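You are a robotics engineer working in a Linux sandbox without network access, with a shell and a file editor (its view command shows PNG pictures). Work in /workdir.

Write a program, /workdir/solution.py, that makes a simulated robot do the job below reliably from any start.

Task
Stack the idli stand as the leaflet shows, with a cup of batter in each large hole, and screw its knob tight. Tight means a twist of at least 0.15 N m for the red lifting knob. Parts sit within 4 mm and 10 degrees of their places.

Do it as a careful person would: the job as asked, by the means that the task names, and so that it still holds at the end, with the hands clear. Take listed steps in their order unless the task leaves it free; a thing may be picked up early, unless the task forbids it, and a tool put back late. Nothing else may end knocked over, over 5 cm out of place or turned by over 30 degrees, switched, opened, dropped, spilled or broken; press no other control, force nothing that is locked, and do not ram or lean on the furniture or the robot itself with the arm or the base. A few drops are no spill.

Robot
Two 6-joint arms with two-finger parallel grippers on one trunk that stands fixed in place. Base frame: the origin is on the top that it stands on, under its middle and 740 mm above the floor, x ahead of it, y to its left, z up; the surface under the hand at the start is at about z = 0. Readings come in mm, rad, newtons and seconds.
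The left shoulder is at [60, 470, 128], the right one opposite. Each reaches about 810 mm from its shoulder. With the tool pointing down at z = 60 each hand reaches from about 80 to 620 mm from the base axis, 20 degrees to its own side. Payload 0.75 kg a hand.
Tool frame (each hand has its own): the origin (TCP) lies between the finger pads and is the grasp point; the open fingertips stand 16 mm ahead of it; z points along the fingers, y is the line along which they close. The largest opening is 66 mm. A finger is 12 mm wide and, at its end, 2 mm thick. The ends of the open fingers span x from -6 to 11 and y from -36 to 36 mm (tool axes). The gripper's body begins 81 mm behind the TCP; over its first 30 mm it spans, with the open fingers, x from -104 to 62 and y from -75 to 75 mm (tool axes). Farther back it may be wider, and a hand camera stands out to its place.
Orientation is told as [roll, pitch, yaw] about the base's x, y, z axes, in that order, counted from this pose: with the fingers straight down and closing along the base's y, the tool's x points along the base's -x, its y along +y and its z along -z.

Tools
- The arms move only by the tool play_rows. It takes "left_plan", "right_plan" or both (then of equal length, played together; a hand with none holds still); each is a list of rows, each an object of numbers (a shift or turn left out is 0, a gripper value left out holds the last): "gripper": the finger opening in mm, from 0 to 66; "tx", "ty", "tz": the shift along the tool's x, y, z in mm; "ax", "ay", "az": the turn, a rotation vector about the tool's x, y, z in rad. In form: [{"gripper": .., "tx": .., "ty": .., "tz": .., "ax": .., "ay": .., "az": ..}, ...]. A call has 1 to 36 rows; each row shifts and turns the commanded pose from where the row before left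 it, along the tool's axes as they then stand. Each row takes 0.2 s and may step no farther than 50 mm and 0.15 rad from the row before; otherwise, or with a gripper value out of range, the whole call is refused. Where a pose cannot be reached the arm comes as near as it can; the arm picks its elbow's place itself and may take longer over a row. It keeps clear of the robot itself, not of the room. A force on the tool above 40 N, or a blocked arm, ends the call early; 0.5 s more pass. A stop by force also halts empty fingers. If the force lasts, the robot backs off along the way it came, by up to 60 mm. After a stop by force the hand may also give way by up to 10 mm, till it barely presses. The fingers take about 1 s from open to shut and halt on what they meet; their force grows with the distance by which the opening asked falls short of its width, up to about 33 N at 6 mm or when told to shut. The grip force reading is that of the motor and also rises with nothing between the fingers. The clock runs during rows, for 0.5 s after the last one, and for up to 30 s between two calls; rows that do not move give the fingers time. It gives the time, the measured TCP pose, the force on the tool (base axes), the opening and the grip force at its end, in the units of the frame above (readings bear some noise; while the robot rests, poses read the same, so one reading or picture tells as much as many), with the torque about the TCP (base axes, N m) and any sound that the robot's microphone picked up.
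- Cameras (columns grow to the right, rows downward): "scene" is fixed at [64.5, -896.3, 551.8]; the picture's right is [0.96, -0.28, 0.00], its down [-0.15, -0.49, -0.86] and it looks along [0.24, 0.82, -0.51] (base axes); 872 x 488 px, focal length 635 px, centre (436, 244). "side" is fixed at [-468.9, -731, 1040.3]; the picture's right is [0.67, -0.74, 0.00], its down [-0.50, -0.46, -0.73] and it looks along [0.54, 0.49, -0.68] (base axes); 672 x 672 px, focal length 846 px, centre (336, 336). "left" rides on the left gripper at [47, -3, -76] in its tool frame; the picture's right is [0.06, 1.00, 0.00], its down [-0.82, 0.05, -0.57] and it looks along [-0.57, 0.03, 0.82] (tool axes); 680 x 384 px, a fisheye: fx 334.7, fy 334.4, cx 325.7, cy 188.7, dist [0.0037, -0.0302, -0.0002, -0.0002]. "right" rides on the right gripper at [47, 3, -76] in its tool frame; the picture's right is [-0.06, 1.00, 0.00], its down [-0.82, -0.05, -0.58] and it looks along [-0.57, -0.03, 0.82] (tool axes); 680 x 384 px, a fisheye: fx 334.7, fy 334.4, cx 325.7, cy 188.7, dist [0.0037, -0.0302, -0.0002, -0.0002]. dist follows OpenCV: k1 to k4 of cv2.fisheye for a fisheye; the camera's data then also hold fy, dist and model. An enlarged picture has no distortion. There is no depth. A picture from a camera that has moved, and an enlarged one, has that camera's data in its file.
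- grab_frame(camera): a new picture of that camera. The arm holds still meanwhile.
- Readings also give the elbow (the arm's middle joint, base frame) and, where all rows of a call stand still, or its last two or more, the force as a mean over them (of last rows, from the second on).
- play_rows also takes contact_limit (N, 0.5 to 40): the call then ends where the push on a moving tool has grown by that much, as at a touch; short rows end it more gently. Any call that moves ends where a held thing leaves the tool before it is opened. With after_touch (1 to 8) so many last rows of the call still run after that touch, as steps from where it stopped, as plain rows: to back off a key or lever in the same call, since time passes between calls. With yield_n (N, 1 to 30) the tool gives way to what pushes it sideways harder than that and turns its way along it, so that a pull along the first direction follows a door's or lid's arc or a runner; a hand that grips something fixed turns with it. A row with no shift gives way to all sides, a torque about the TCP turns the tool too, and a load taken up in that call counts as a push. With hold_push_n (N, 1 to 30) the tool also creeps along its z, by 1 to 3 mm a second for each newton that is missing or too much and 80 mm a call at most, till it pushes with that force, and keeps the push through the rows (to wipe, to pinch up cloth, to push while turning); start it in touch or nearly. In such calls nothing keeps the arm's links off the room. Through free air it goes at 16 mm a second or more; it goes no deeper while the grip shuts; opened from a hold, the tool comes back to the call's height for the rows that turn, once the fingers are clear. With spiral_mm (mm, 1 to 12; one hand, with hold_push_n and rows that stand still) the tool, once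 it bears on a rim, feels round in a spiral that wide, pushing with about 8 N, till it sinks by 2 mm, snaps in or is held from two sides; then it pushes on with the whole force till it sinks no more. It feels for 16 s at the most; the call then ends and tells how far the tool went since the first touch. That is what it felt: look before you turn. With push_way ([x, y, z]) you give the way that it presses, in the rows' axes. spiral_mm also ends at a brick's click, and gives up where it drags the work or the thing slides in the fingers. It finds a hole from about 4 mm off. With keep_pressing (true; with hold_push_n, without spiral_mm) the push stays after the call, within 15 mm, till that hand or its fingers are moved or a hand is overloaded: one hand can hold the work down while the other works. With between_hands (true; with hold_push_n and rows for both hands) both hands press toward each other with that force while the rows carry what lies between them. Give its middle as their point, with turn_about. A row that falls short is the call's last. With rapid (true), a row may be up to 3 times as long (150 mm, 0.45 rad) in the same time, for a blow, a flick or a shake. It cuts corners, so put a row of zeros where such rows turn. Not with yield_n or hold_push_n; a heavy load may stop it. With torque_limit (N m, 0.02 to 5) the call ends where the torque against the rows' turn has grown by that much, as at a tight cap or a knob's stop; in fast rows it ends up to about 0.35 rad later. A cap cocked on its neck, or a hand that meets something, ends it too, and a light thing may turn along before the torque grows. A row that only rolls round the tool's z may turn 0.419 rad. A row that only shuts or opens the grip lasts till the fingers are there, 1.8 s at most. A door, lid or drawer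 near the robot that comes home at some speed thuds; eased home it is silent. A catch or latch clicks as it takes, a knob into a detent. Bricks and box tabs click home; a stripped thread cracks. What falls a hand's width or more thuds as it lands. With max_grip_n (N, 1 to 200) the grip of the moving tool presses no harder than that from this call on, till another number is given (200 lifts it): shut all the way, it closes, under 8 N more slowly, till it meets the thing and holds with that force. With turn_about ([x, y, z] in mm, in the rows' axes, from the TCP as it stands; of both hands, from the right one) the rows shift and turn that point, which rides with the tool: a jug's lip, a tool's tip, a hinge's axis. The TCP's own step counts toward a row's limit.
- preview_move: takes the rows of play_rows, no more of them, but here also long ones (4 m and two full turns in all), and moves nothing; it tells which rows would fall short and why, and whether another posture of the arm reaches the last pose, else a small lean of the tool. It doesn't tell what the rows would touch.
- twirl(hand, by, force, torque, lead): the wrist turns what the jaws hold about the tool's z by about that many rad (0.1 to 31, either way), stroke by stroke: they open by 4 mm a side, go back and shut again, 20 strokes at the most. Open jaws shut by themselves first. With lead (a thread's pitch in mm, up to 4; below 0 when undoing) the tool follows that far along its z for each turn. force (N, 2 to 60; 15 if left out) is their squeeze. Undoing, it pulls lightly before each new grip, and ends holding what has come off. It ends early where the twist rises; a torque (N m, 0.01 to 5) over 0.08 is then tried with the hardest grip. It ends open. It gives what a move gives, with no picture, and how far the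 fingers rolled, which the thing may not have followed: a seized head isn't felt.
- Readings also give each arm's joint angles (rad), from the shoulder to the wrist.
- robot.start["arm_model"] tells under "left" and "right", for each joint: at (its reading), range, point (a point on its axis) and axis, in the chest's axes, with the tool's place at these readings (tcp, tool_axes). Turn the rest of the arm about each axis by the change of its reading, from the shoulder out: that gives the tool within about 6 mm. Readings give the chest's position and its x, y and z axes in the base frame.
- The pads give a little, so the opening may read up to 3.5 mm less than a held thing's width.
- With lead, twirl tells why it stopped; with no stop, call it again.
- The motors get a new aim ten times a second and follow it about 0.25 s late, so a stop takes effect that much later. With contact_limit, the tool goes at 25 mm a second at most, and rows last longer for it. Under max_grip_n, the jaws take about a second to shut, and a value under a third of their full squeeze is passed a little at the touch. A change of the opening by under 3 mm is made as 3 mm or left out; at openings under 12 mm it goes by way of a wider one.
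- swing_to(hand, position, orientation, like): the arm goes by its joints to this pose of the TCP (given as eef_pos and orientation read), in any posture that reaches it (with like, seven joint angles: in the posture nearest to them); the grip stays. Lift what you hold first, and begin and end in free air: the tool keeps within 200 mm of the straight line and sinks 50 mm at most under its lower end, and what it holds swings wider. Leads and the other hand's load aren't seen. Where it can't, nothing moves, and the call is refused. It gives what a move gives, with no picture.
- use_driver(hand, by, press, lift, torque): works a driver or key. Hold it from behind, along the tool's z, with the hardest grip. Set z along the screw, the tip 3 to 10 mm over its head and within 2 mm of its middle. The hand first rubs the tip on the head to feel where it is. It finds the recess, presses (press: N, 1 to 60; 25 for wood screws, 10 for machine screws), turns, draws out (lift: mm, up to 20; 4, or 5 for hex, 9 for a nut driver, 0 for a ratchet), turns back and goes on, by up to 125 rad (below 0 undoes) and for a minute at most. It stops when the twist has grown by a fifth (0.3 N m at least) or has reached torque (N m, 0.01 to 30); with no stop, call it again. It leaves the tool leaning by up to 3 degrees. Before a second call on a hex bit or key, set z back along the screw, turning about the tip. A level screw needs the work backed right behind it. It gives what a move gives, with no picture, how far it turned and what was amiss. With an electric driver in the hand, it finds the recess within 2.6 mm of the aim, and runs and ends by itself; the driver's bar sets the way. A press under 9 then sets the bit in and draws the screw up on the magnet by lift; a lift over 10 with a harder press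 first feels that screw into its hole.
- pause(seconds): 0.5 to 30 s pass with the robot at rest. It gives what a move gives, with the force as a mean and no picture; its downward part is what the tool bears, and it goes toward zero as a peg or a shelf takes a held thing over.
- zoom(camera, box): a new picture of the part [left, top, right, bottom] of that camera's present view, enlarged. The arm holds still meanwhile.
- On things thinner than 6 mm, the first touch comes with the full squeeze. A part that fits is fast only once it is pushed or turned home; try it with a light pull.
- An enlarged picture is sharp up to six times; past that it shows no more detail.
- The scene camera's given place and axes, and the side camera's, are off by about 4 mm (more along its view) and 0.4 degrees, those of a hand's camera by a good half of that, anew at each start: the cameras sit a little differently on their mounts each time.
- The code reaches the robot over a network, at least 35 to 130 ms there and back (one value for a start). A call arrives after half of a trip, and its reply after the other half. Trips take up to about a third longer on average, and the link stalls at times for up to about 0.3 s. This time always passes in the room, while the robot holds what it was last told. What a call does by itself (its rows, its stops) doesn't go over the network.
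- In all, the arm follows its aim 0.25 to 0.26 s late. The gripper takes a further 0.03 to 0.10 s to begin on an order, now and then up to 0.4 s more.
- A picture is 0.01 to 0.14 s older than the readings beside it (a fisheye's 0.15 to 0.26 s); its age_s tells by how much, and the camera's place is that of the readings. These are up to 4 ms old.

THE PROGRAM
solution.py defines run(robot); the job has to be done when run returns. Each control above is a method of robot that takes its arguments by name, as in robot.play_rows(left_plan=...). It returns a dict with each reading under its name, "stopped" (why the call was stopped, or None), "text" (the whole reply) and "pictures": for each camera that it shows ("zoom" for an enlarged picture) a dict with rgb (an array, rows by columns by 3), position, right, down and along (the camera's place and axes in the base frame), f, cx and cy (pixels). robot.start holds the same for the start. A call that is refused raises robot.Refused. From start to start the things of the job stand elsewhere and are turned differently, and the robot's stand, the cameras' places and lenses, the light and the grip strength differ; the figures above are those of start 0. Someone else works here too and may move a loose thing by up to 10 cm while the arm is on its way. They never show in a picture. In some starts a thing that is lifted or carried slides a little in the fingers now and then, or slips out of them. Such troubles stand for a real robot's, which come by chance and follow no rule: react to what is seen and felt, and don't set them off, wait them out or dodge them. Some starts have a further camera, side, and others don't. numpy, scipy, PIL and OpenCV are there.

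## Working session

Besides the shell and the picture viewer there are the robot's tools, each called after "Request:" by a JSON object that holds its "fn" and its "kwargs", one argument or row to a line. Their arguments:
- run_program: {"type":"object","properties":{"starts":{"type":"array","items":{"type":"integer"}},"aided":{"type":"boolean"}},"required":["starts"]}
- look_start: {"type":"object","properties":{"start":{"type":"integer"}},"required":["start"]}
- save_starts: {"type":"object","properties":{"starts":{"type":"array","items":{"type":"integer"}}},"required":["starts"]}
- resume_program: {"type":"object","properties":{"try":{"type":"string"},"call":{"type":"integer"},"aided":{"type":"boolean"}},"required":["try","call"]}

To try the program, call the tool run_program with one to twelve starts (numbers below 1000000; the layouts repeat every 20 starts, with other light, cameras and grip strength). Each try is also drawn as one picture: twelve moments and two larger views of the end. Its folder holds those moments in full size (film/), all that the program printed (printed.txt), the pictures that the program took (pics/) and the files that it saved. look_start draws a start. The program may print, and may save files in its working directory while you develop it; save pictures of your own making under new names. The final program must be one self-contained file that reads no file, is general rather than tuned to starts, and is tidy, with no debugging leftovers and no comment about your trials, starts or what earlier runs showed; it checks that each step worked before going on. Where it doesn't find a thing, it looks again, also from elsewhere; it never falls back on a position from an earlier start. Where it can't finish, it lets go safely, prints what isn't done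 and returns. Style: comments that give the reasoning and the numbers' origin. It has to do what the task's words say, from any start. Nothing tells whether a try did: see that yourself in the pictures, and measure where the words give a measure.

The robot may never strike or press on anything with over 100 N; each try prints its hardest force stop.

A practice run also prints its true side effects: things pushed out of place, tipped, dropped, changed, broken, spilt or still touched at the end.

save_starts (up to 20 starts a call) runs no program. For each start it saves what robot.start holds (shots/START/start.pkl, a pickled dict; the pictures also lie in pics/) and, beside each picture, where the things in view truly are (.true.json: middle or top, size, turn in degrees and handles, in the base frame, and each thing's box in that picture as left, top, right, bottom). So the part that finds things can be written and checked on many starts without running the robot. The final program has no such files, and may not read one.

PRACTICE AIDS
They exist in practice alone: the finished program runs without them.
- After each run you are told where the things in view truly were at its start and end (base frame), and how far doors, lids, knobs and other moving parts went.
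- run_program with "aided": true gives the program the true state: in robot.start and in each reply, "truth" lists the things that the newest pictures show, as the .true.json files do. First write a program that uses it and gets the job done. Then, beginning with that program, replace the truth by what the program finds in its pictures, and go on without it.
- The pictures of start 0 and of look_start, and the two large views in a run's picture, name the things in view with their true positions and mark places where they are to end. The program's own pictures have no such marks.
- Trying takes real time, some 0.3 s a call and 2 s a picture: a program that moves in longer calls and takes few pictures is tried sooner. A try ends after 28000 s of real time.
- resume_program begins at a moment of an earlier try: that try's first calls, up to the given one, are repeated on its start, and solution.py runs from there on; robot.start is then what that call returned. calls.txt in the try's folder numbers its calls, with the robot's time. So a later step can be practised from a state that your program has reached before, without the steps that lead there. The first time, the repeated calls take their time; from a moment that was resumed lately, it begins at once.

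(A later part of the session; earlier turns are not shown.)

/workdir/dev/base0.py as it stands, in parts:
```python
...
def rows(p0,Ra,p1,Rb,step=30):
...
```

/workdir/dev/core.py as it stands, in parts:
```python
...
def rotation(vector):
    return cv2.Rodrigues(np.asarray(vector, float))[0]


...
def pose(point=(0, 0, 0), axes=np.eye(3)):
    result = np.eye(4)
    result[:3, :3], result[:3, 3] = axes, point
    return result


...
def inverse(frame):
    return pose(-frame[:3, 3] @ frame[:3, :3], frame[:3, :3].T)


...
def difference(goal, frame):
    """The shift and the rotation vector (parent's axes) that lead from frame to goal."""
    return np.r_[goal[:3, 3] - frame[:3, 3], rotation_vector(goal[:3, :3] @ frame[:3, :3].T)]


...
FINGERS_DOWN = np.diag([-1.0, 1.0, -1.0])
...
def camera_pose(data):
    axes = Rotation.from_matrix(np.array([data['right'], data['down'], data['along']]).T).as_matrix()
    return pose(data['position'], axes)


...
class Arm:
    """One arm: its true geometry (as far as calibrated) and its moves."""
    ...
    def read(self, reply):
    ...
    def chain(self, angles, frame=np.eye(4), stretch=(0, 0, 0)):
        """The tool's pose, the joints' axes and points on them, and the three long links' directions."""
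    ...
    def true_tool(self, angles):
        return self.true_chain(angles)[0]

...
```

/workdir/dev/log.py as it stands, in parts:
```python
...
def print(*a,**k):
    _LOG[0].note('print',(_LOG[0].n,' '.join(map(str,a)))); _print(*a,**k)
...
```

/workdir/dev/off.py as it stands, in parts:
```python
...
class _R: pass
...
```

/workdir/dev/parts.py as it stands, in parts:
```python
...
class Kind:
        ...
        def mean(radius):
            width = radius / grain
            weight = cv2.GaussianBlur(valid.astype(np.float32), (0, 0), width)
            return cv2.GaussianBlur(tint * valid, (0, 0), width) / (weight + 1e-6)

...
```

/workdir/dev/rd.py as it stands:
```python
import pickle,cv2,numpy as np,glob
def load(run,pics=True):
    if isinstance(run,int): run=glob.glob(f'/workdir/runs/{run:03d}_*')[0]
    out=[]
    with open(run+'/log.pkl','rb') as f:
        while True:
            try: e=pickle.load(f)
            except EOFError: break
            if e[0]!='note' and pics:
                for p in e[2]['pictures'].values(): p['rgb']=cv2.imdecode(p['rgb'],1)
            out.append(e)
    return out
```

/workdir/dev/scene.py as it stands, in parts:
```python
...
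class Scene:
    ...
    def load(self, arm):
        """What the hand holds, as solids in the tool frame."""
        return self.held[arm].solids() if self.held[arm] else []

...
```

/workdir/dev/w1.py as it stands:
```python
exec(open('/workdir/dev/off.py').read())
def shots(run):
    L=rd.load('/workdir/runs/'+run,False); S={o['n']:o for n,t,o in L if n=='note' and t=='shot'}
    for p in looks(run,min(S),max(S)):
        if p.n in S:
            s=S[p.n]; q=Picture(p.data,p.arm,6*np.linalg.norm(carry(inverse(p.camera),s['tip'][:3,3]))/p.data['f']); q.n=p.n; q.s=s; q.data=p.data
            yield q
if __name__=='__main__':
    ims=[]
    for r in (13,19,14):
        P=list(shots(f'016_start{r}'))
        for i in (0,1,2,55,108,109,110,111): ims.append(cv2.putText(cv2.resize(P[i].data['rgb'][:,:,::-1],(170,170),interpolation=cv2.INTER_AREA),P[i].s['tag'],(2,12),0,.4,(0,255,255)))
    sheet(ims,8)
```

View /workdir/pics/w13.png

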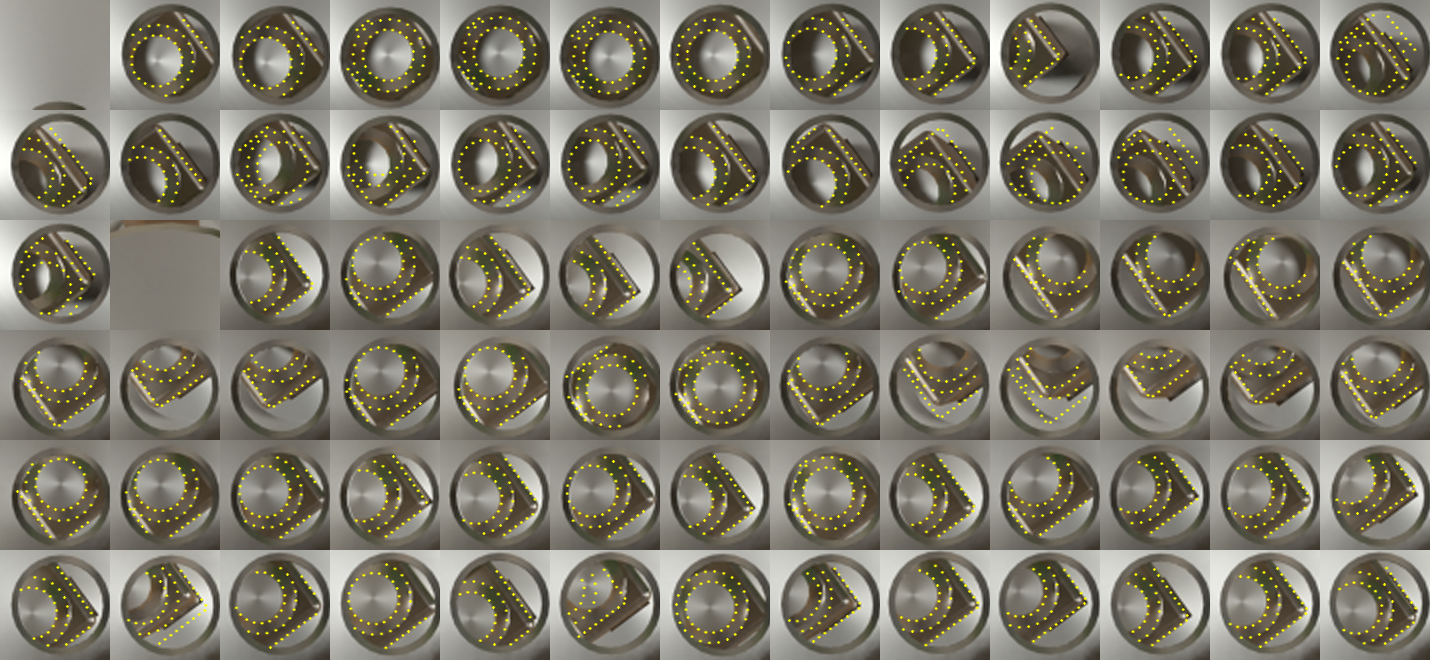

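```bash
cd /workdir && cat > dev/w4.py <<'EOF'
__name__='x'; exec(open('/workdir/dev/w1.py').read())
for r in (13,19):
  L=rd.load(f'/workdir/runs/016_start{r}',False); F={o['n']:o for n,t,o in L if n=='note' and t=='follow'}
  for p in shots(f'016_start{r}'):
    s=p.s
    if s['tag'][0]!='j' and p.n<275:
        f=F.get(p.n-1)
        print(p.n,s['tag'],'pic-read',((p.angles-s['angles'])*1e3).round(1),difference(p.tool,p.arm.true_tool(s['angles']))[:3],'held at',(p.arm.true_tool(s['angles'])@s['held'])[:3,3]-s['tip'][:3,3], f and ((f['q']-f['goal'])*1e3).round(1))
EOF
python3 dev/w4.py
```

```text
127 aside pic-read [-0.7  0.7 -1.1 -0.1  0.8 -0.1] [ 0.38 -0.06  0.01] held at [21.19 -7.42 11.33] None
130 over pic-read [-0.1  0.2  0.5 -1.6 -0.3  0.7] [ 0.27 -0.17 -0.37] held at [-0.29  0.17  7.86] [ 0.1  0.5 -6.4  1.7  6.4  1.6]
133 from (12, 0) pic-read [-0.5  0.2  1.7 -0.1 -1.4 -0.8] [ 0.19 -0.13 -0.63] held at [-0.14  1.    5.33] [ 2.7  1.3 -1.2 -3.3 -3.8  2.6]
136 from (-12, 0) pic-read [-1.1 -1.3  2.8  0.1 -2.1 -0.6] [ 0.34 -0.32 -0.23] held at [0.48 0.83 7.34] [ 0.7 -2.6 -1.5 -1.8 -4.  -0.7]
139 from (0, 12) pic-read [-0.8 -0.5  0.8 -0.5 -0.2 -1.1] [ 0.34 -0.28 -0.06] held at [-0.27  1.23  4.46] [ 1.6  2.8  0.7  0.3 -5.4  6.6]
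142 from (0, -12) pic-read [-1.2 -1.   3.1 -1.1 -2.2 -0.8] [ 0.59 -0.47 -0.56] held at [ 0.03 -0.11  6.64] [-0.2 -0.9 -0.8  0.1  1.1 -4.2]
245 aside pic-read [ 2.  -8.6 14.2  1.  -4.1  5.8] [-1.15 -2.09 -0.13] held at [-24.26   8.53  14.52] None
248 over pic-read [ 2.3 -8.9 15.6  0.2 -5.9  5.9] [-1.26 -2.05 -0.42] held at [ 0.17 -0.56  4.91] [-1.  -1.5  5.6  1.2 -3.8  3.6]
251 from (12, 0) pic-read [ 1.8 -8.  13.6 -0.4 -4.3  5.5] [-0.95 -1.98 -0.19] held at [ 0.06 -0.09  5.8 ] [-2.3  3.1 -5.8  5.2  5.5 -3.6]
254 from (-12, 0) pic-read [ 2.  -7.4 13.3  0.5 -4.5  5.5] [-1.15 -1.85 -0.45] held at [-1.07  0.27  6.15] [ 4.1 -3.3  5.9 -4.  -5.2  7.3]
257 from (0, 12) pic-read [ 2.1 -7.3 12.4  1.1 -4.1  5.6] [-1.3  -1.68 -0.3 ] held at [-0.39  1.63  5.73] [  1.2   7.3 -10.7   0.    5.   -3.4]
260 from (0, -12) pic-read [ 2.3 -8.  13.2  0.7 -4.4  5.4] [-1.36 -1.82 -0.22] held at [ 0.19 -1.24  7.32] [-0.8 -7.5  7.2  0.4 -3.3 -1.1]
128 aside pic-read [-0.1 -1.7  4.3 -1.  -1.9 -1.7] [-0.04 -0.47 -0.5 ] held at [22.23 -7.79 12.91] None
131 over pic-read [-0.6 -1.   2.   0.7 -0.5 -0.3] [ 0.03 -0.29 -0.03] held at [-0.57 -0.52  5.53] [ 0.6 -0.9  3.1 -0.3  0.3 -0.8]
134 from (12, 0) pic-read [ 0.1  2.1 -1.6  0.3  2.5 -1. ] [-0.13 -0.06 -0.5 ] held at [0.56 0.83 4.61] [-1.2  4.3 -1.5  2.9 -1.9  1. ]
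137 from (-12, 0) pic-read [ 0.2  0.5 -0.4  0.2  0.7 -0.5] [-0.12  0.01 -0.11] held at [-1.48  0.14  7.91] [ 3.6 -4.2 -0.3 -2.3  0.6  1. ]
140 from (0, 12) pic-read [ 0.3  0.5  0.6  0.7  0.5 -0.9] [-0.33 -0.05 -0.32] held at [ 1.14 -0.74  4.25] [-3.5  4.5 -0.7  2.1  3.5 -3.2]
143 from (0, -12) pic-read [ 0.3  0.1  0.7 -0.6  0.9 -1. ] [-0.21 -0.26 -0.3 ] held at [0.95 0.29 7.41] [ 0.6 -4.1  0.  -5.5 -4.8 -0.4]
246 aside pic-read [ 2.   5.6 -9.6  0.7  2.4 -0.6] [-1.01  1.75 -0.03] held at [-23.22   6.13  10.32] None
249 over pic-read [  2.3   6.3 -10.7   1.    2.    0.6] [-1.06  2.19 -0.07] held at [-0.36 -0.16  7.02] [-0.1 -5.1  4.1  2.2 -3.9 -3.9]
252 from (12, 0) pic-read [ 2.4  6.2 -9.6  1.5  3.   1.5] [-1.26  1.85 -0.37] held at [1.77 0.61 4.63] [-4.3  2.3 -0.2  2.3 -5.4 -0. ]
255 from (-12, 0) pic-read [ 2.1  4.9 -8.4  2.6  1.5  1.1] [-1.27  1.82 -0.21] held at [-1.2   0.22  6.31] [ 4.  -6.4 10.8 -3.9 -9.4  6.6]
258 from (0, 12) pic-read [ 2.7  5.5 -8.5  0.7  1.6  0.6] [-1.26  1.92 -0.31] held at [-1.02  0.14  4.41] [ 1.   6.7 -6.6  2.7  7.6 -2.4]
261 from (0, -12) pic-read [ 2.5  4.7 -9.   1.2  1.6  0.3] [-1.22  1.93  0.18] held at [-0.55 -0.77  6.71] [ 1.5 -4.4  5.4 -1.6 -1.1  2. ]
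```

```bash
cd /workdir && cat > dev/w5.py <<'EOF'
exec(open('/workdir/dev/off.py').read())
from scipy.optimize import least_squares
for run in ('016_start13','016_start19','015_start1','015_start14'):
    L=rd.load('/workdir/runs/'+run,False); last=None; D={'left':[],'right':[]}; lk=None
    r=_R(); r.start=L[0][2]; r.start={**r.start,'pictures':{c:{**p,'rgb':cv2.imdecode(p['rgb'],1)} for c,p in r.start['pictures'].items()}}
    for i,(n,t,o) in enumerate(L):
        if n=='note': continue
        if 'left_eef_pos' in o: last=o
        if n in('grab_frame','zoom','start'):
            for c in ([t['camera']] if n!='start' else ['left','right']):
                p=o['pictures'][c if n!='zoom' else 'zoom']
                T=pose(last[c+'_eef_pos'],Rotation.from_euler('xyz',last[c+'_orientation']).as_matrix()@FINGERS_DOWN)
                D[c].append((T,camera_pose(p),np.array(last[c+'_joint angles'])[[0,1,3,4,5,6]],n))
    for c,d in D.items():
        M0=inverse(d[0][0])@d[0][1]
        def res(x):
            B=pose(x[:3],rotation(x[3:6])); M=M0@pose(x[6:9],rotation(x[9:12]))
            return np.array([difference(C,B@T@M)*[1,1,1,300,300,300] for T,C,_,_ in d])
        s=least_squares(lambda x:res(x).ravel(),np.zeros(12),loss='soft_l1',f_scale=.5)
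        print(run,c,len(d),'base',s.x[:3],s.x[3:6]*1e3,'mount',(M0@pose(s.x[6:9]))[:3,3],'rms',res(s.x).std(0),'start res',res(s.x)[0])
        a=Arm(r,c); E=np.array([difference(T,a.chain(q)[0])*[1,1,1,1e3,1e3,1e3] for T,C,q,_ in d]); print('      tool - FK mean',E.mean(0),'sd',E.std(0))
print(L[0][2]['pictures']['left'].keys()); print([o for n,t,o in L if n=='grab_frame'][3]['text'])
EOF
python3 dev/w5.py; cat start0/pics/000_right.json
```

```text
016_start13 left 20 base [-1.06 -0.31  0.35] [ 0.29 -0.17  0.17] mount [ 46.89  -2.86 -75.43] rms [0.16 0.18 0.17 0.17 0.16 0.17] start res [ 0.19  0.22 -0.35  0.01  0.18 -0.15]
      tool - FK mean [ 0.07  0.2  -0.21  0.14  0.26 -0.17] sd [0.24 0.24 0.34 0.94 0.92 1.12]
016_start13 right 185 base [-0.36 -1.02 -0.7 ] [ 0.18 -0.12  0.15] mount [ 46.95   2.8  -75.56] rms [0.15 0.15 0.18 0.19 0.18 0.19] start res [ 0.09 -0.03  0.13 -0.08  0.07  0.26]
      tool - FK mean [ 0.09  0.14 -0.02  0.19 -0.04 -0.15] sd [0.25 0.22 0.34 1.12 0.85 0.93]
016_start19 left 20 base [0.29 1.03 0.28] [0.55 0.91 0.55] mount [ 47.02  -2.86 -75.66] rms [0.18 0.1  0.13 0.18 0.23 0.22] start res [-0.06  0.11 -0.23 -0.22  0.29 -0.11]
      tool - FK mean [ 0.22  0.01 -0.02 -0.26 -0.38  0.11] sd [0.21 0.22 0.28 0.74 1.28 1.1 ]
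016_start19 right 185 base [-0.72  0.92 -0.63] [0.47 0.64 0.38] mount [ 47.04   2.8  -75.71] rms [0.16 0.15 0.17 0.17 0.19 0.21] start res [ 0.12 -0.25 -0.05  0.35  0.03 -0.08]
      tool - FK mean [ 0.16  0.07 -0.08 -0.09  0.3   0.01] sd [0.35 0.21 0.36 1.16 1.02 1.09]
015_start1 left 230 base [-1.05 -0.32  0.28] [ 0.33  0.85 -0.01] mount [ 47.05  -2.82 -75.68] rms [0.17 0.15 0.17 0.2  0.19 0.2 ] start res [-0.   -0.08  0.01 -0.28  0.11  0.01]
      tool - FK mean [-0.02  0.12 -0.16 -0.04  0.04 -0.06] sd [0.23 0.25 0.28 0.94 1.08 1.06]
015_start1 right 70 base [-0.4  -0.79 -0.34] [ 0.14  0.91 -0.18] mount [ 46.97   2.8  -75.6 ] rms [0.19 0.16 0.18 0.19 0.14 0.19] start res [ 0.18  0.32 -0.17 -0.36  0.03 -0.27]
      tool - FK mean [-0.01  0.04 -0.18  0.16 -0.   -0.25] sd [0.31 0.26 0.31 0.99 0.77 1.05]
015_start14 left 69 base [-0.71  0.9   0.41] [0.29 1.28 0.2 ] mount [ 47.06  -2.83 -75.66] rms [0.15 0.17 0.14 0.19 0.19 0.19] start res [ 0.22  0.02  0.26  0.14  0.1  -0.25]
      tool - FK mean [-0.02  0.01  0.15 -0.3  -0.21  0.04] sd [0.28 0.24 0.33 1.17 0.96 1.  ]
015_start14 right 73 base [-1.2   0.19 -0.43] [ 0.22  1.06 -0.04] mount [ 46.97   2.81 -75.66] rms [0.18 0.15 0.17 0.18 0.19 0.17] start res [ 0.01  0.18 -0.01 -0.09  0.06  0.06]
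      tool - FK mean [-0.04  0.06  0.03  0.02 -0.12  0.11] sd [0.28 0.21 0.31 1.02 1.   0.99]
dict_keys(['position', 'right', 'down', 'along', 'f', 'cx', 'cy', 'fy', 'dist', 'model', 'age_s', 'rgb'])
taken
{"position": [233.8, -61.8, 347.7], "right": [0.0494, 0.9986, -0.0206], "down": [0.8245, -0.0291, 0.5652], "along": [0.5638, -0.0449, -0.8247], "f": 334.7, "cx": 325.7, "cy": 188.7, "fy": 334.4, "dist": [0.0037, -0.0302, -0.0002, -0.0002], "model": "fisheye", "age_s": 0.204}
```

```bash
cd /workdir
cat > dev/w3.py <<'EOF'
import pickle,numpy as np,sys
np.set_printoptions(suppress=True,linewidth=250,precision=1,sign=' ',floatmode='fixed')
for r in (13,19,14):
    R=pickle.load(open(f'/tmp/w{r}.pkl','rb')); print('==',r)
    for j in (4,3,0):
        idx=[i for i,o in enumerate(R) if o['tag'].startswith(f'j{j}')]
        for part in (idx[:16],idx[16:]):
            q=np.array([R[i]['angles'] for i in [part[0]-1]+part]); print('j',j,'read steps',np.diff(q[:,j])*1e3,'others moved',np.abs(np.delete(q-q[0],j,1)).max(0)*1e3)
    for a,b in zip(R,R[1:]):
        if a['tag']=='before':
            f=lambda o:(o['W'][:3,3]-o['T'])-[0,0,2]
            g=lambda o:(o['Wp'][:3,3]-o['tip'][:3,3])-[0,0,2]
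            print(a['n'],'seen',f(a),f(b),'| r',np.hypot(*f(a)[:2]).round(1),np.hypot(*f(b)[:2]).round(1),'| read move',(g(b)-g(a))[:2],'IN ' if f(b)[2]<-1.2 else 'blk',round(a['m'],1),round(b['m'],1),'F',np.array(b['force']),'slip',(b['W']-b['Wp'])[:2,3])
EOF
python3 dev/w3.py
```

```text
== 13
j 4 read steps [ 0.3  1.7 -0.6 -0.1 -0.0  0.1  2.6 -3.9 -0.0 -2.2 -0.1 -7.8 -1.9 -0.9  7.3  0.0] others moved [  2.5   5.7  10.1   1.2   6.6]
j 4 read steps [  0.5  -0.4   5.1   5.2   1.3   3.4 -11.6   2.7  -0.2  -7.9  -4.2  -0.3   0.1  -0.3   1.2  -0.1] others moved [  2.5   9.5  13.3   3.6   3.6]
j 3 read steps [ 0.2  0.1  5.6  0.1  0.1  0.1 -1.6 -0.0 -9.9 -0.1 -0.1 -0.3 -0.1 -0.1 -0.0  5.8] others moved [ 1.2  0.5  1.0  2.6  0.8]
j 3 read steps [  2.4   0.1   0.1  10.7  -1.6  -0.3  -0.1 -11.1  -0.1  -0.3  -0.2 -11.4   1.7   0.3   0.1  11.0] others moved [  1.5   2.8   2.8  10.5   2.3]
j 0 read steps [ 0.2  0.1  1.9  1.9  0.3  0.0  0.0 -0.1  0.1 -0.2 -1.7 -2.4 -0.2 -0.2  0.0 -0.0] others moved [ 0.7  1.2  1.8  4.6  0.7]
j 0 read steps [ 0.2 -0.0  3.4  1.9  0.2  0.4  0.0 -0.2 -0.6 -0.8 -3.7 -2.7 -0.3 -0.0 -0.2  0.9] others moved [ 0.8  2.7  2.4  3.8  0.7]
359 seen [-0.8 -0.9  3.4] [-0.7 -2.0  0.1] | r 1.2 2.2 | read move [-0.0 -1.0] blk 0.9 0.8 F [ 0.3  8.0  3.1] slip [-0.1 -0.1]
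364 seen [-0.9 -2.1  3.1] [ 0.9 -0.6 -0.1] | r 2.2 1.1 | read move [ 0.3 -0.3] blk 0.8 0.6 F [-1.0  3.6  7.1] slip [-0.1 -0.1]
369 seen [-0.6 -1.7  3.5] [-1.0 -1.6 -0.0] | r 1.8 1.8 | read move [-0.3  0.3] blk 1.0 0.9 F [-1.0  4.2  7.6] slip [-0.2 -0.1]
374 seen [-0.9 -1.1  4.1] [-0.9 -1.6 -0.0] | r 1.4 1.9 | read move [ 0.3 -0.5] blk 0.9 0.7 F [ 0.3  2.4  5.6] slip [-0.2 -0.0]
379 seen [-0.6 -2.6  3.5] [-0.0 -0.7 -3.0] | r 2.6 0.7 | read move [ 0.3  1.8] IN  0.8 0.9 F [ 0.1  3.5  3.3] slip [-0.2 -0.3]
384 seen [-0.3 -0.0  4.6] [-0.1 -1.0 -0.4] | r 0.3 1.0 | read move [ 0.7 -0.3] blk 0.9 1.0 F [ 1.5 -0.2  3.9] slip [-0.2 -0.1]
389 seen [-0.7 -2.3  4.1] [-0.7 -2.2 -0.2] | r 2.4 2.3 | read move [-0.1 -0.1] blk 0.9 0.8 F [-1.0  0.9  8.3] slip [-0.2 -0.1]
394 seen [-1.7 -0.5  3.3] [-0.5 -0.4 -1.1] | r 1.8 0.7 | read move [ 1.1  0.5] blk 0.9 0.9 F [-0.6  2.0  6.3] slip [-0.2 -0.0]
399 seen [-1.4 -1.7  3.9] [ 1.0 -1.5 -0.1] | r 2.2 1.8 | read move [ 0.4 -0.4] blk 0.7 0.7 F [-0.8 -0.7  5.4] slip [-0.3 -0.0]
404 seen [-1.0 -1.4  3.4] [-1.1 -2.3 -0.7] | r 1.8 2.6 | read move [ 0.1 -0.8] blk 1.0 0.8 F [-2.2  5.7  9.1] slip [-0.3 -0.0]
409 seen [-2.3 -1.7  3.7] [-2.2 -1.7 -0.5] | r 2.9 2.8 | read move [ 0.3 -0.1] blk 0.8 0.9 F [-1.7  3.6  6.2] slip [-0.4  0.0]
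414 seen [-0.3 -2.3  2.3] [-0.2 -1.3 -0.9] | r 2.3 1.3 | read move [-0.1  0.9] blk 0.7 0.9 F [-0.5  1.5  3.9] slip [-0.4  0.0]
419 seen [-1.4 -1.9  2.9] [-1.6 -2.1 -0.8] | r 2.3 2.6 | read move [ 0.6 -0.4] blk 0.6 0.8 F [-1.9  5.4  9.7] slip [-0.5  0.0]
424 seen [-1.3 -1.2  4.7] [-0.7 -0.5 -1.6] | r 1.8 0.9 | read move [ 0.7  0.6] IN  0.9 0.9 F [-1.2  5.1  7.0] slip [-0.5  0.0]
429 seen [-1.1 -1.1  5.6] [-0.9 -2.1 -0.7] | r 1.5 2.3 | read move [ 0.3 -1.1] blk 1.0 0.8 F [-0.7 -5.0  3.8] slip [-0.5  0.0]
434 seen [ 0.0 -2.5  2.6] [-0.1 -2.6 -0.9] | r 2.5 2.6 | read move [-0.2 -0.3] blk 0.8 1.0 F [ 1.0  4.4  3.2] slip [-0.4  0.1]
439 seen [-2.7 -3.4  4.6] [-2.2 -0.8 -0.9] | r 4.4 2.3 | read move [ 0.1  0.6] blk 0.7 0.8 F [-1.8  0.0  6.8] slip [-0.6 -0.1]
444 seen [-0.2 -0.7  5.0] [-2.7 -0.4 -1.1] | r 0.7 2.7 | read move [-1.5 -0.5] blk 0.9 0.7 F [ 0.5  6.0  9.9] slip [-0.5  0.0]
449 seen [-1.9 -2.3  2.4] [-0.3 -2.7 -0.9] | r 2.9 2.7 | read move [ 2.2  0.1] blk 0.6 0.9 F [-0.7  2.7  4.0] slip [-0.4  0.1]
454 seen [-1.6 -1.6  5.3] [-1.0 -1.0 -1.3] | r 2.3 1.4 | read move [ 0.3  0.7] IN  0.9 0.9 F [ 0.5  3.8  5.3] slip [-0.5  0.1]
459 seen [-2.0 -1.7  4.2] [-1.4 -2.7 -0.9] | r 2.6 3.1 | read move [ 0.6 -0.8] blk 0.8 0.8 F [-0.4  2.5  5.2] slip [-0.5  0.0]
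464 seen [-0.9 -2.8  3.5] [-1.4 -2.0 -1.1] | r 3.0 2.4 | read move [-0.7  0.5] blk 0.8 0.7 F [-0.3  3.0  6.1] slip [-0.6 -0.0]
469 seen [-1.1 -1.9  3.4] [-0.8 -2.0 -1.0] | r 2.2 2.2 | read move [ 0.4 -0.1] blk 1.0 0.9 F [-0.1  3.3  5.9] slip [-0.6 -0.0]
474 seen [-0.5 -1.7  3.4] [-0.8 -1.8 -1.1] | r 1.8 2.0 | read move [-0.9  0.2] blk 0.7 0.8 F [ 0.5  5.6  7.7] slip [-0.1 -0.2]
== 19
j 4 read steps [ -0.3  -0.1  13.1   6.6   0.2   1.6  -8.8   0.8 -12.9   0.1  -4.3  -0.1  -1.4   0.2  -1.9  12.4] others moved [  1.6  13.3  22.4   1.3   6.6]
j 4 read steps [  0.1   9.1   0.4   5.8   0.9  -6.7  -0.3 -12.4   1.0   1.2  -8.1   0.8   0.2  -2.6   9.5   0.4] others moved [  1.6   7.8  12.9   4.2   1.9]
j 3 read steps [-0.1  0.1  5.4  0.1 -0.1  0.1  0.1 -7.6 -0.1 -0.0 -2.7 -6.7  0.6  0.1  0.1 11.1] others moved [ 1.6  1.7  2.9  7.8  1.0]
j 3 read steps [-0.1 -0.1  6.0  0.1  0.0  0.1  0.1 -6.7  0.0 -0.0 -7.3 -0.1 -0.1 -0.1 -0.0  4.9] others moved [ 0.7  2.3  5.3  9.0  0.9]
j 0 read steps [ 0.1  0.1  0.3  2.6 -0.0  0.2 -0.0  0.2 -0.0 -0.5 -1.8 -2.8 -0.3 -0.0  0.0  0.3] others moved [ 1.5  8.3  2.4  6.7  3.0]
j 0 read steps [ 0.2  0.3  1.0  1.6  0.2  0.0  0.0  0.7 -0.7 -0.2 -2.4 -0.6 -0.2 -0.5  0.2 -0.0] others moved [ 2.3  7.7  0.8  6.8  1.2]
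360 seen [-0.3  1.2  1.7] [-1.1  0.6 -1.8] | r 1.3 1.2 | read move [-0.3 -0.4] IN  0.9 0.8 F [-0.5 -3.3  3.1] slip [ 0.1 -0.1]
365 seen [-0.8  1.1  2.3] [-0.9  0.5 -1.7] | r 1.4 1.0 | read move [-0.1 -0.8] IN  0.8 0.8 F [ 2.1  7.4  0.6] slip [ 0.1 -0.0]
370 seen [ 1.7 -0.0 -1.1] [-0.3  1.3 -1.4] | r 1.7 1.3 | read move [ 0.2  0.1] IN  0.6 0.7 F [-0.7  2.9  6.8] slip [ 0.1 -0.1]
375 seen [ 0.5  1.1  4.0] [ 0.5  0.9 -1.5] | r 1.2 1.0 | read move [-0.2 -0.3] IN  0.6 0.6 F [-1.1  5.7 10.1] slip [ 0.0  0.0]
380 seen [ 1.1  2.8  0.6] [-1.6  1.8 -2.2] | r 3.0 2.4 | read move [-0.6  0.5] IN  0.7 0.8 F [-1.0  4.8  8.2] slip [ 0.0  0.1]
385 seen [-0.6  1.3  1.5] [-0.4  1.7 -2.0] | r 1.4 1.7 | read move [ 0.0  0.6] IN  0.9 0.9 F [ 0.2 -1.7  1.4] slip [ 0.0  0.1]
390 seen [-1.7  1.5  4.1] [-1.4  2.2 -2.0] | r 2.2 2.6 | read move [ 0.3  0.9] IN  0.9 0.9 F [ 0.0 -0.1  3.1] slip [-0.0  0.1]
395 seen [-0.7  2.1  2.8] [ 0.3  0.9 -2.4] | r 2.2 1.0 | read move [-1.1 -0.1] IN  0.9 0.7 F [ 0.6  0.6  3.5] slip [ 0.1  0.1]
400 seen [-1.4  1.3  3.5] [-0.9  0.6 -3.0] | r 1.9 1.1 | read move [ 0.5 -0.6] IN  1.0 0.7 F [-0.5 -3.2  0.9] slip [ 0.0  0.1]
405 seen [-1.8  0.8  0.8] [-0.5  3.6 -1.2] | r 2.0 3.7 | read move [ 1.1  3.1] IN  0.9 0.9 F [ 0.3  2.4  1.9] slip [ 0.2  0.0]
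410 seen [-0.8  0.1  1.1] [-2.1  0.9 -0.2] | r 0.8 2.3 | read move [-0.4 -0.8] blk 0.6 0.7 F [-1.3 -1.1  0.0] slip [ 0.0  0.1]
415 seen [-0.9  3.1  2.0] [ 0.1 -0.0 -2.1] | r 3.2 0.1 | read move [ 1.1 -1.2] IN  0.8 0.7 F [ 2.1  8.6  1.5] slip [-0.0  0.2]
420 seen [-3.0  0.9  2.8] [-3.3  0.6 -2.0] | r 3.1 3.3 | read move [ 0.1 -0.3] IN  0.8 0.8 F [-0.9  3.4  5.1] slip [ 0.1  0.1]
425 seen [-0.3  1.4  3.3] [-1.2  2.7 -2.0] | r 1.4 3.0 | read move [-0.9  1.4] IN  1.0 0.8 F [ 1.8  6.9  0.8] slip [ 0.1  0.1]
430 seen [-0.2  1.9  3.2] [-0.9  1.3 -2.5] | r 2.0 1.6 | read move [ 0.1 -0.8] IN  0.7 1.0 F [-0.4  1.3  3.2] slip [-0.0  0.1]
435 seen [-0.5  0.9  0.7] [ 1.4  0.7 -2.2] | r 1.0 1.6 | read move [ 2.2 -0.5] IN  0.8 1.0 F [ 1.2  8.9  2.7] slip [-0.1  0.2]
440 seen [-1.6  2.5  2.8] [-1.3  3.2 -2.1] | r 2.9 3.5 | read move [ 0.4  0.8] IN  0.9 0.9 F [-0.2  4.5  3.4] slip [-0.0  0.2]
445 seen [-0.1  2.7  2.9] [-1.5  3.2 -2.7] | r 2.7 3.6 | read move [-1.2  0.7] IN  0.9 0.9 F [-0.3  5.9  8.1] slip [-0.0  0.3]
450 seen [-1.2  2.1  3.4] [-0.3  0.3 -4.1] | r 2.4 0.4 | read move [ 0.6 -2.5] IN  0.7 0.6 F [ 0.0 -0.7 -1.5] slip [-0.0  0.3]
455 seen [-1.4  2.5  1.3] [-1.7  2.0 -2.9] | r 2.9 2.6 | read move [-0.1 -0.7] IN  0.8 0.9 F [-0.6  1.8  3.1] slip [-0.0  0.3]
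460 seen [-1.4  2.0  6.4] [-2.4  1.7 -3.2] | r 2.5 2.9 | read move [-0.9 -0.2] IN  0.9 1.0 F [ 0.6 -2.7  4.0] slip [ 0.1  0.2]
465 seen [-0.1  1.4  0.1] [-1.7  0.7 -1.9] | r 1.4 1.8 | read move [-1.0  0.1] IN  0.7 0.9 F [ 1.1  4.7  1.3] slip [ 0.1  0.2]
470 seen [-0.9  2.0  1.6] [-0.8  0.9 -3.7] | r 2.2 1.2 | read move [ 0.3 -1.3] IN  0.8 0.9 F [-1.8 -5.7  0.5] slip [ 0.1  0.2]
475 seen [-0.7  1.6  0.5] [-1.3 -1.4 -2.1] | r 1.7 1.9 | read move [ 1.9 -1.3] IN  0.8 0.6 F [ 0.4  7.8  0.9] slip [ 0.1  0.2]
== 14
j 4 read steps [-1.1  2.3 -0.4  4.5  3.1 -2.1  1.1 -1.4 -1.9 -8.4 -0.0  1.1 -5.7 -1.8  0.2  6.3] others moved [ 2.2  7.5  8.9  7.1  2.7]
j 4 read steps [ 0.3  7.3 -0.8  4.6  0.1 -6.6  1.8 -3.0 -3.5 -0.1 -4.2 -1.2 -0.2  0.5  1.2  5.1] others moved [ 3.3  5.5  7.6  0.8  1.7]
j 3 read steps [-0.0  7.6  0.0  0.0  0.1  0.1 -0.0 -6.6 -0.0 -4.3 -0.0 -0.1 -0.1 -0.0 -0.1 -0.1] others moved [ 0.8  1.0  2.9  3.1  0.5]
j 3 read steps [-0.0  0.0  5.9  0.1  0.0  0.1 -0.2 -7.8 -0.2 -0.2 -8.5 -0.1 -0.1 -0.0  4.8  0.0] others moved [ 1.2  1.9  2.1  3.9  0.6]
j 0 read steps [ 1.5  0.1  2.0  2.7  0.1 -0.0 -0.0 -0.1 -2.4 -1.7 -1.5 -1.8 -0.2 -0.0  0.1  0.2] others moved [ 0.8  1.7  1.0  1.2  1.1]
j 0 read steps [-0.0  0.6  1.5  2.5  0.0  0.1  0.1 -0.2 -0.9 -1.1 -1.5 -2.4 -0.2  0.0  0.0  0.0] others moved [ 1.0  3.4  4.7  4.9  1.8]
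357 seen [-1.2  0.5  2.1] [-1.0  0.1 -1.3] | r 1.3 1.0 | read move [ 0.0 -0.3] IN  0.6 0.8 F [ 0.6 -1.2  3.8] slip [-0.3 -0.1]
362 seen [-2.0  0.4  3.4] [-0.7  0.2 -2.2] | r 2.0 0.7 | read move [ 1.6 -0.2] IN  0.7 1.0 F [ 0.3  6.0  1.5] slip [-0.2 -0.1]
367 seen [ 0.1 -0.3  1.6] [ 0.5 -0.9 -1.2] | r 0.3 1.1 | read move [ 0.6  0.2] IN  0.7 0.6 F [ 0.2  2.0  4.3] slip [-0.1 -0.5]
372 seen [-0.6 -0.6  1.0] [-0.5 -0.4 -0.7] | r 0.9 0.7 | read move [ 0.2  0.3] blk 0.8 0.8 F [ 0.1  8.6  3.0] slip [-0.0 -0.5]
377 seen [-1.5  0.5  3.5] [-0.7  0.8 -2.3] | r 1.6 1.0 | read move [ 1.0 -0.4] IN  0.7 1.0 F [ 0.5  5.6  6.5] slip [-0.1  0.0]
382 seen [-0.9  0.1  3.2] [-0.6  0.8 -2.5] | r 0.9 1.0 | read move [ 1.1 -0.6] IN  0.7 1.0 F [ 0.4  0.3  3.2] slip [-0.1  0.0]
387 seen [-2.3  0.0  0.9] [-0.7  0.5 -1.4] | r 2.3 0.9 | read move [ 0.5  0.1] IN  0.7 0.7 F [-0.1 -2.5  2.5] slip [ 0.0 -0.5]
392 seen [-1.8  1.6  1.8] [-2.0  1.2 -1.5] | r 2.5 2.3 | read move [-0.2 -0.5] IN  0.8 0.7 F [-0.8  2.6  5.2] slip [-0.2  0.1]
397 seen [-1.3  0.3  4.0] [-1.7  0.7 -1.8] | r 1.4 1.8 | read move [-0.6  1.0] IN  0.6 0.7 F [ 0.6  2.5  6.3] slip [-0.1 -0.1]
402 seen [-0.2 -0.3  2.7] [-0.0 -0.7 -0.6] | r 0.3 0.7 | read move [-0.1 -0.0] blk 0.7 0.8 F [ 1.2  6.2  2.0] slip [-0.1 -0.1]
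407 seen [-0.7 -0.8  2.0] [-1.3  0.6 -2.2] | r 1.1 1.4 | read move [ 0.4  0.9] IN  0.6 0.8 F [-0.1 -1.5  1.8] slip [-0.1 -0.1]
412 seen [-1.3  1.8  1.4] [ 0.3 -0.1 -1.2] | r 2.2 0.3 | read move [ 0.5 -0.8] blk 0.8 0.6 F [ 0.3  7.5 -0.2] slip [-0.1 -0.0]
417 seen [-4.1  0.7  4.6] [-1.8  0.3 -1.1] | r 4.2 1.8 | read move [ 0.9 -0.9] blk 0.8 0.8 F [-1.0 -1.0  3.3] slip [-0.1  0.3]
422 seen [-2.6 -2.1  2.7] [-1.6  0.5 -2.4] | r 3.3 1.7 | read move [-0.5  0.6] IN  0.8 0.8 F [ 0.0  3.5  5.4] slip [-0.2 -0.0]
427 seen [-1.2  0.1  1.1] [-1.5  0.7 -2.2] | r 1.2 1.7 | read move [ 1.4 -0.4] IN  0.7 0.7 F [ 0.1  1.2  1.6] slip [-0.2 -0.0]
432 seen [-1.3  0.3  2.9] [-0.7 -0.4 -1.0] | r 1.4 0.8 | read move [-0.3 -1.0] blk 0.7 0.8 F [-0.5  0.6  1.4] slip [-0.2 -0.0]
437 seen [-1.1  0.0  2.6] [-0.4  0.9 -3.0] | r 1.1 1.0 | read move [ 0.4 -0.3] IN  0.7 0.6 F [-0.3  4.1  6.0] slip [-0.5  0.2]
442 seen [-1.4  1.0  2.8] [-1.9  1.0 -2.7] | r 1.7 2.2 | read move [-0.4 -0.1] IN  0.7 0.8 F [ 0.5  0.9  2.0] slip [-0.5  0.1]
447 seen [-3.0  0.1  4.0] [-2.7  0.5 -2.3] | r 3.0 2.8 | read move [ 0.2  0.1] IN  0.8 0.8 F [ 0.3  4.4  3.9] slip [-0.5  0.1]
452 seen [-2.0  0.5  0.5] [-2.3  0.9 -2.8] | r 2.0 2.5 | read move [-0.3  0.5] IN  0.8 0.8 F [ 0.7 -2.4  2.1] slip [-0.5  0.1]
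457 seen [-1.1  0.1  3.8] [ 0.4  0.9 -3.3] | r 1.1 1.0 | read move [ 1.4  0.7] IN  0.7 0.6 F [-0.6  6.5  4.1] slip [-0.5  0.1]
462 seen [-0.5 -2.0  0.3] [-2.3  0.5 -1.8] | r 2.1 2.3 | read move [ 0.2  1.4] IN  0.7 0.7 F [ 0.0 -0.2  1.2] slip [-0.5  0.1]
467 seen [-2.8  1.4  3.9] [-1.3  0.8 -3.2] | r 3.1 1.6 | read move [ 1.2 -0.8] IN  0.8 0.8 F [ 0.8  3.3  6.1] slip [-0.5  0.1]
472 seen [-2.0  0.2  1.5] [-2.7  0.5 -1.7] | r 2.0 2.8 | read move [-0.6  0.4] IN  0.7 0.8 F [ 0.5  0.7  2.1] slip [-0.5  0.1]
```

```bash
cd /workdir && cat > dev/q5.py <<'EOF'
import sys; sys.path.insert(0,'/workdir/dev'); import rd,glob,numpy as np
np.set_printoptions(suppress=True,linewidth=200,precision=2)
for run in sys.argv[1:]:
    L=rd.load(f'/workdir/runs/{run}',False); on=False; print('==',run); rows=[]
    for n,t,o in L:
        if n=='note' and t=='print':
            if o[1].startswith('first stroke'): on=True
            if on and o[1].startswith(('knob','stroke','twists','seated')): print(o[0],o[1].replace('array','').replace('np.float64','').replace('  ',' ').replace('\n','')[:250])
        if on and n=='play_rows' and abs(t.get('right_plan',[{}])[0].get('az',1))==0.02: rows.append((o['right_orientation'][2],o['right_moment'][2],o['right_contact_force'][2],o['right_eef_pos'][2],o['right_grasp_force']))
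    print(np.array(rows).T.round(2))
EOF
python3 dev/q5.py 015_start1 015_start14
```

```text
== 015_start1
890 seated ((0.2), (0.2), ([-2.5, -1.6, 0.2, -0.2, 0.3, -0. ]), np.True_)
892 seated ((0.38), (0.38), ([-3.7, -2.4, -0.2, -0.4, 0.1, -0. ]), np.True_)
894 seated ((0.47), (0.47), ([-0.1, -1.2, -0.1, -0.2, 0.1, -0. ]), np.True_)
896 seated ((0.94), (0.94), ([-0.8, -0.2, 0.5, 0.2, 0.4, 0. ]), np.True_)
899 knob ((0.86), ([213.7, -4.7, 182.2])) [ 0.238 1.322 -0.687]
904 stroke True 2.448 [-0.08, -0.04, 0.11] [0.5, -1.0, 0.1] 28.5
908 knob ((0.88), ([213.4, -4.7, 181.4])) [-1.282 -1.024 -0.215]
911 stroke True 2.445 [0.06, -0.06, 0.08] [0.6, -0.9, 1.1] 28.5
915 knob ((0.81), ([213.9, -5.6, 180.7])) [ 0.03  1.056 -0.828]
920 stroke True 2.443 [-0.13, 0.12, 0.12] [2.5, 3.0, 0.3] 28.5
924 knob ((0.81), ([214.6, -7.9, 180.5])) [-1.151 -2.055 -1.559]
929 stroke True 2.449 [-0.01, 0.22, 0.09] [0.7, -0.2, -0.6] 28.5
933 knob ((0.81), ([214.4, -9.9, 180. ])) [-1.516 -0.333 -0.777]
938 stroke True 2.435 [0.14, 0.02, 0.09] [-1.8, -4.2, -0.2] 28.5
942 knob ((0.77), ([213.4, -12.7, 178.9])) [ 0.223 -1.895 1.313]
945 stroke True 2.454 [0.25, -0.11, 0.06] [-1.7, 2.2, -0.4] 28.5
949 knob ((0.86), ([213.2, -9.5, 178.2])) [2.252 1.384 2.815]
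956 stroke True 2.45 [-0.17, 0.13, 0.11] [2.8, 6.8, 4.5] 28.1
960 knob ((0.92), ([213. , -9.9, 177.2])) [-2.275 -1.902 3.916]
965 stroke False -1.866 [-0.14, 0.1, -0.22] [-0.7, 0.0, -1.1] 28.5
984 twists 0.09 [0.  0.15 0.14 0.15 0.19 0.18 0.16 0.22 0.16 0.18 0.21 0.2 0.22 0.23 0.28 0.22 0.3 0.25] -1.534 [0.6, 1.7, 5.7]
[[  3.13   3.1    3.08   3.07   3.05   3.03   3.     2.99   2.97   2.95   2.93   2.91   2.88   2.87   2.85   2.83   2.81]
 [  0.24   0.23   0.24   0.28   0.27   0.25   0.31   0.25   0.27   0.3    0.29   0.31   0.32   0.37   0.31   0.39   0.34]
 [  8.8    4.7    5.     5.5    3.     3.2    2.2    3.8    3.4    5.3    5.4    4.9    4.8    5.     5.3    4.8    5.7 ]
 [177.1  177.1  176.9  176.9  176.9  176.9  176.9  176.9  176.8  176.8  176.8  176.8  176.8  176.8  176.8  176.8  176.8 ]
 [ 23.8   24.    23.8   24.    23.3   23.6   24.5   24.1   24.    24.    23.5   24.2   24.1   24.3   23.8   24.2   24.1 ]]
== 015_start14
584 seated ((0.77), (0.77), ([ 0.9, 0.2, 2.4, -0.4, 1.3, -0. ]), np.True_)
586 knob ((0.81), ([195.3, -28.1, 183. ])) [-3.632 -1.35 -4.222]
591 stroke True 2.368 [0.09, 0.0, 0.1] [-0.4, -0.5, 0.7] 28.5
595 knob ((0.89), ([194.9, -28. , 181.8])) [ 0.842 -0.691 -3.738]
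600 stroke True 2.365 [0.15, -0.06, 0.11] [0.9, -0.7, -0.2] 28.5
604 knob ((0.78), ([195.7, -31.1, 182. ])) [-1.659 -1.75 -0.196]
609 stroke True 2.368 [-0.17, 0.11, 0.07] [0.9, 4.0, 6.6] 28.5
613 knob ((0.8), ([195.1, -31.3, 180.4])) [ 0.826 -0.436 -2.119]
616 stroke True 2.371 [0.12, 0.06, 0.12] [0.0, -3.5, -0.5] 28.5
620 knob ((0.81), ([195.8, -30.9, 180.2])) [ 1.089 0.116 -1.582]
623 stroke True 2.368 [0.06, 0.03, 0.09] [-0.9, -2.1, -0.1] 28.5
627 knob ((0.8), ([195.8, -31.2, 179.7])) [ 0.054 -1.599 -2.291]
630 stroke True 2.372 [-0.19, 0.14, 0.11] [-0.1, -0.2, 1.1] 28.5
634 knob ((0.81), ([195.6, -31.7, 178.9])) [ 0.817 -1.353 -2.187]
637 stroke True 2.366 [-0.09, 0.05, 0.14] [0.2, 1.8, 0.6] 28.5
641 knob ((0.84), ([195.5, -31.8, 178. ])) [ 0.351 -1.026 -1.445]
644 stroke False -2.142 [-0.23, -0.05, -0.27] [0.3, 3.1, 3.1] 28.5
657 twists 0.11 [0.  0.16 0.17 0.18 0.2 0.18 0.2 0.19 0.23 0.23 0.25 0.27] -1.934 [0.3, 0.6, 10.3]
[[ -2.89  -2.9   -2.92  -2.94  -2.96  -2.98  -3.    -3.02  -3.04  -3.06  -3.08]
 [  0.27   0.28   0.29   0.31   0.29   0.31   0.3    0.34   0.34   0.36   0.38]
 [  9.8   10.9   10.2   10.     9.8    8.     8.3    7.7   10.7   10.5   10.3 ]
 [181.   180.9  180.9  180.9  180.8  180.8  180.8  180.8  180.8  180.7  180.7 ]
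 [ 22.3   22.6   22.8   22.5   23.3   22.5   22.    22.3   22.3   22.8   22.4 ]]
```

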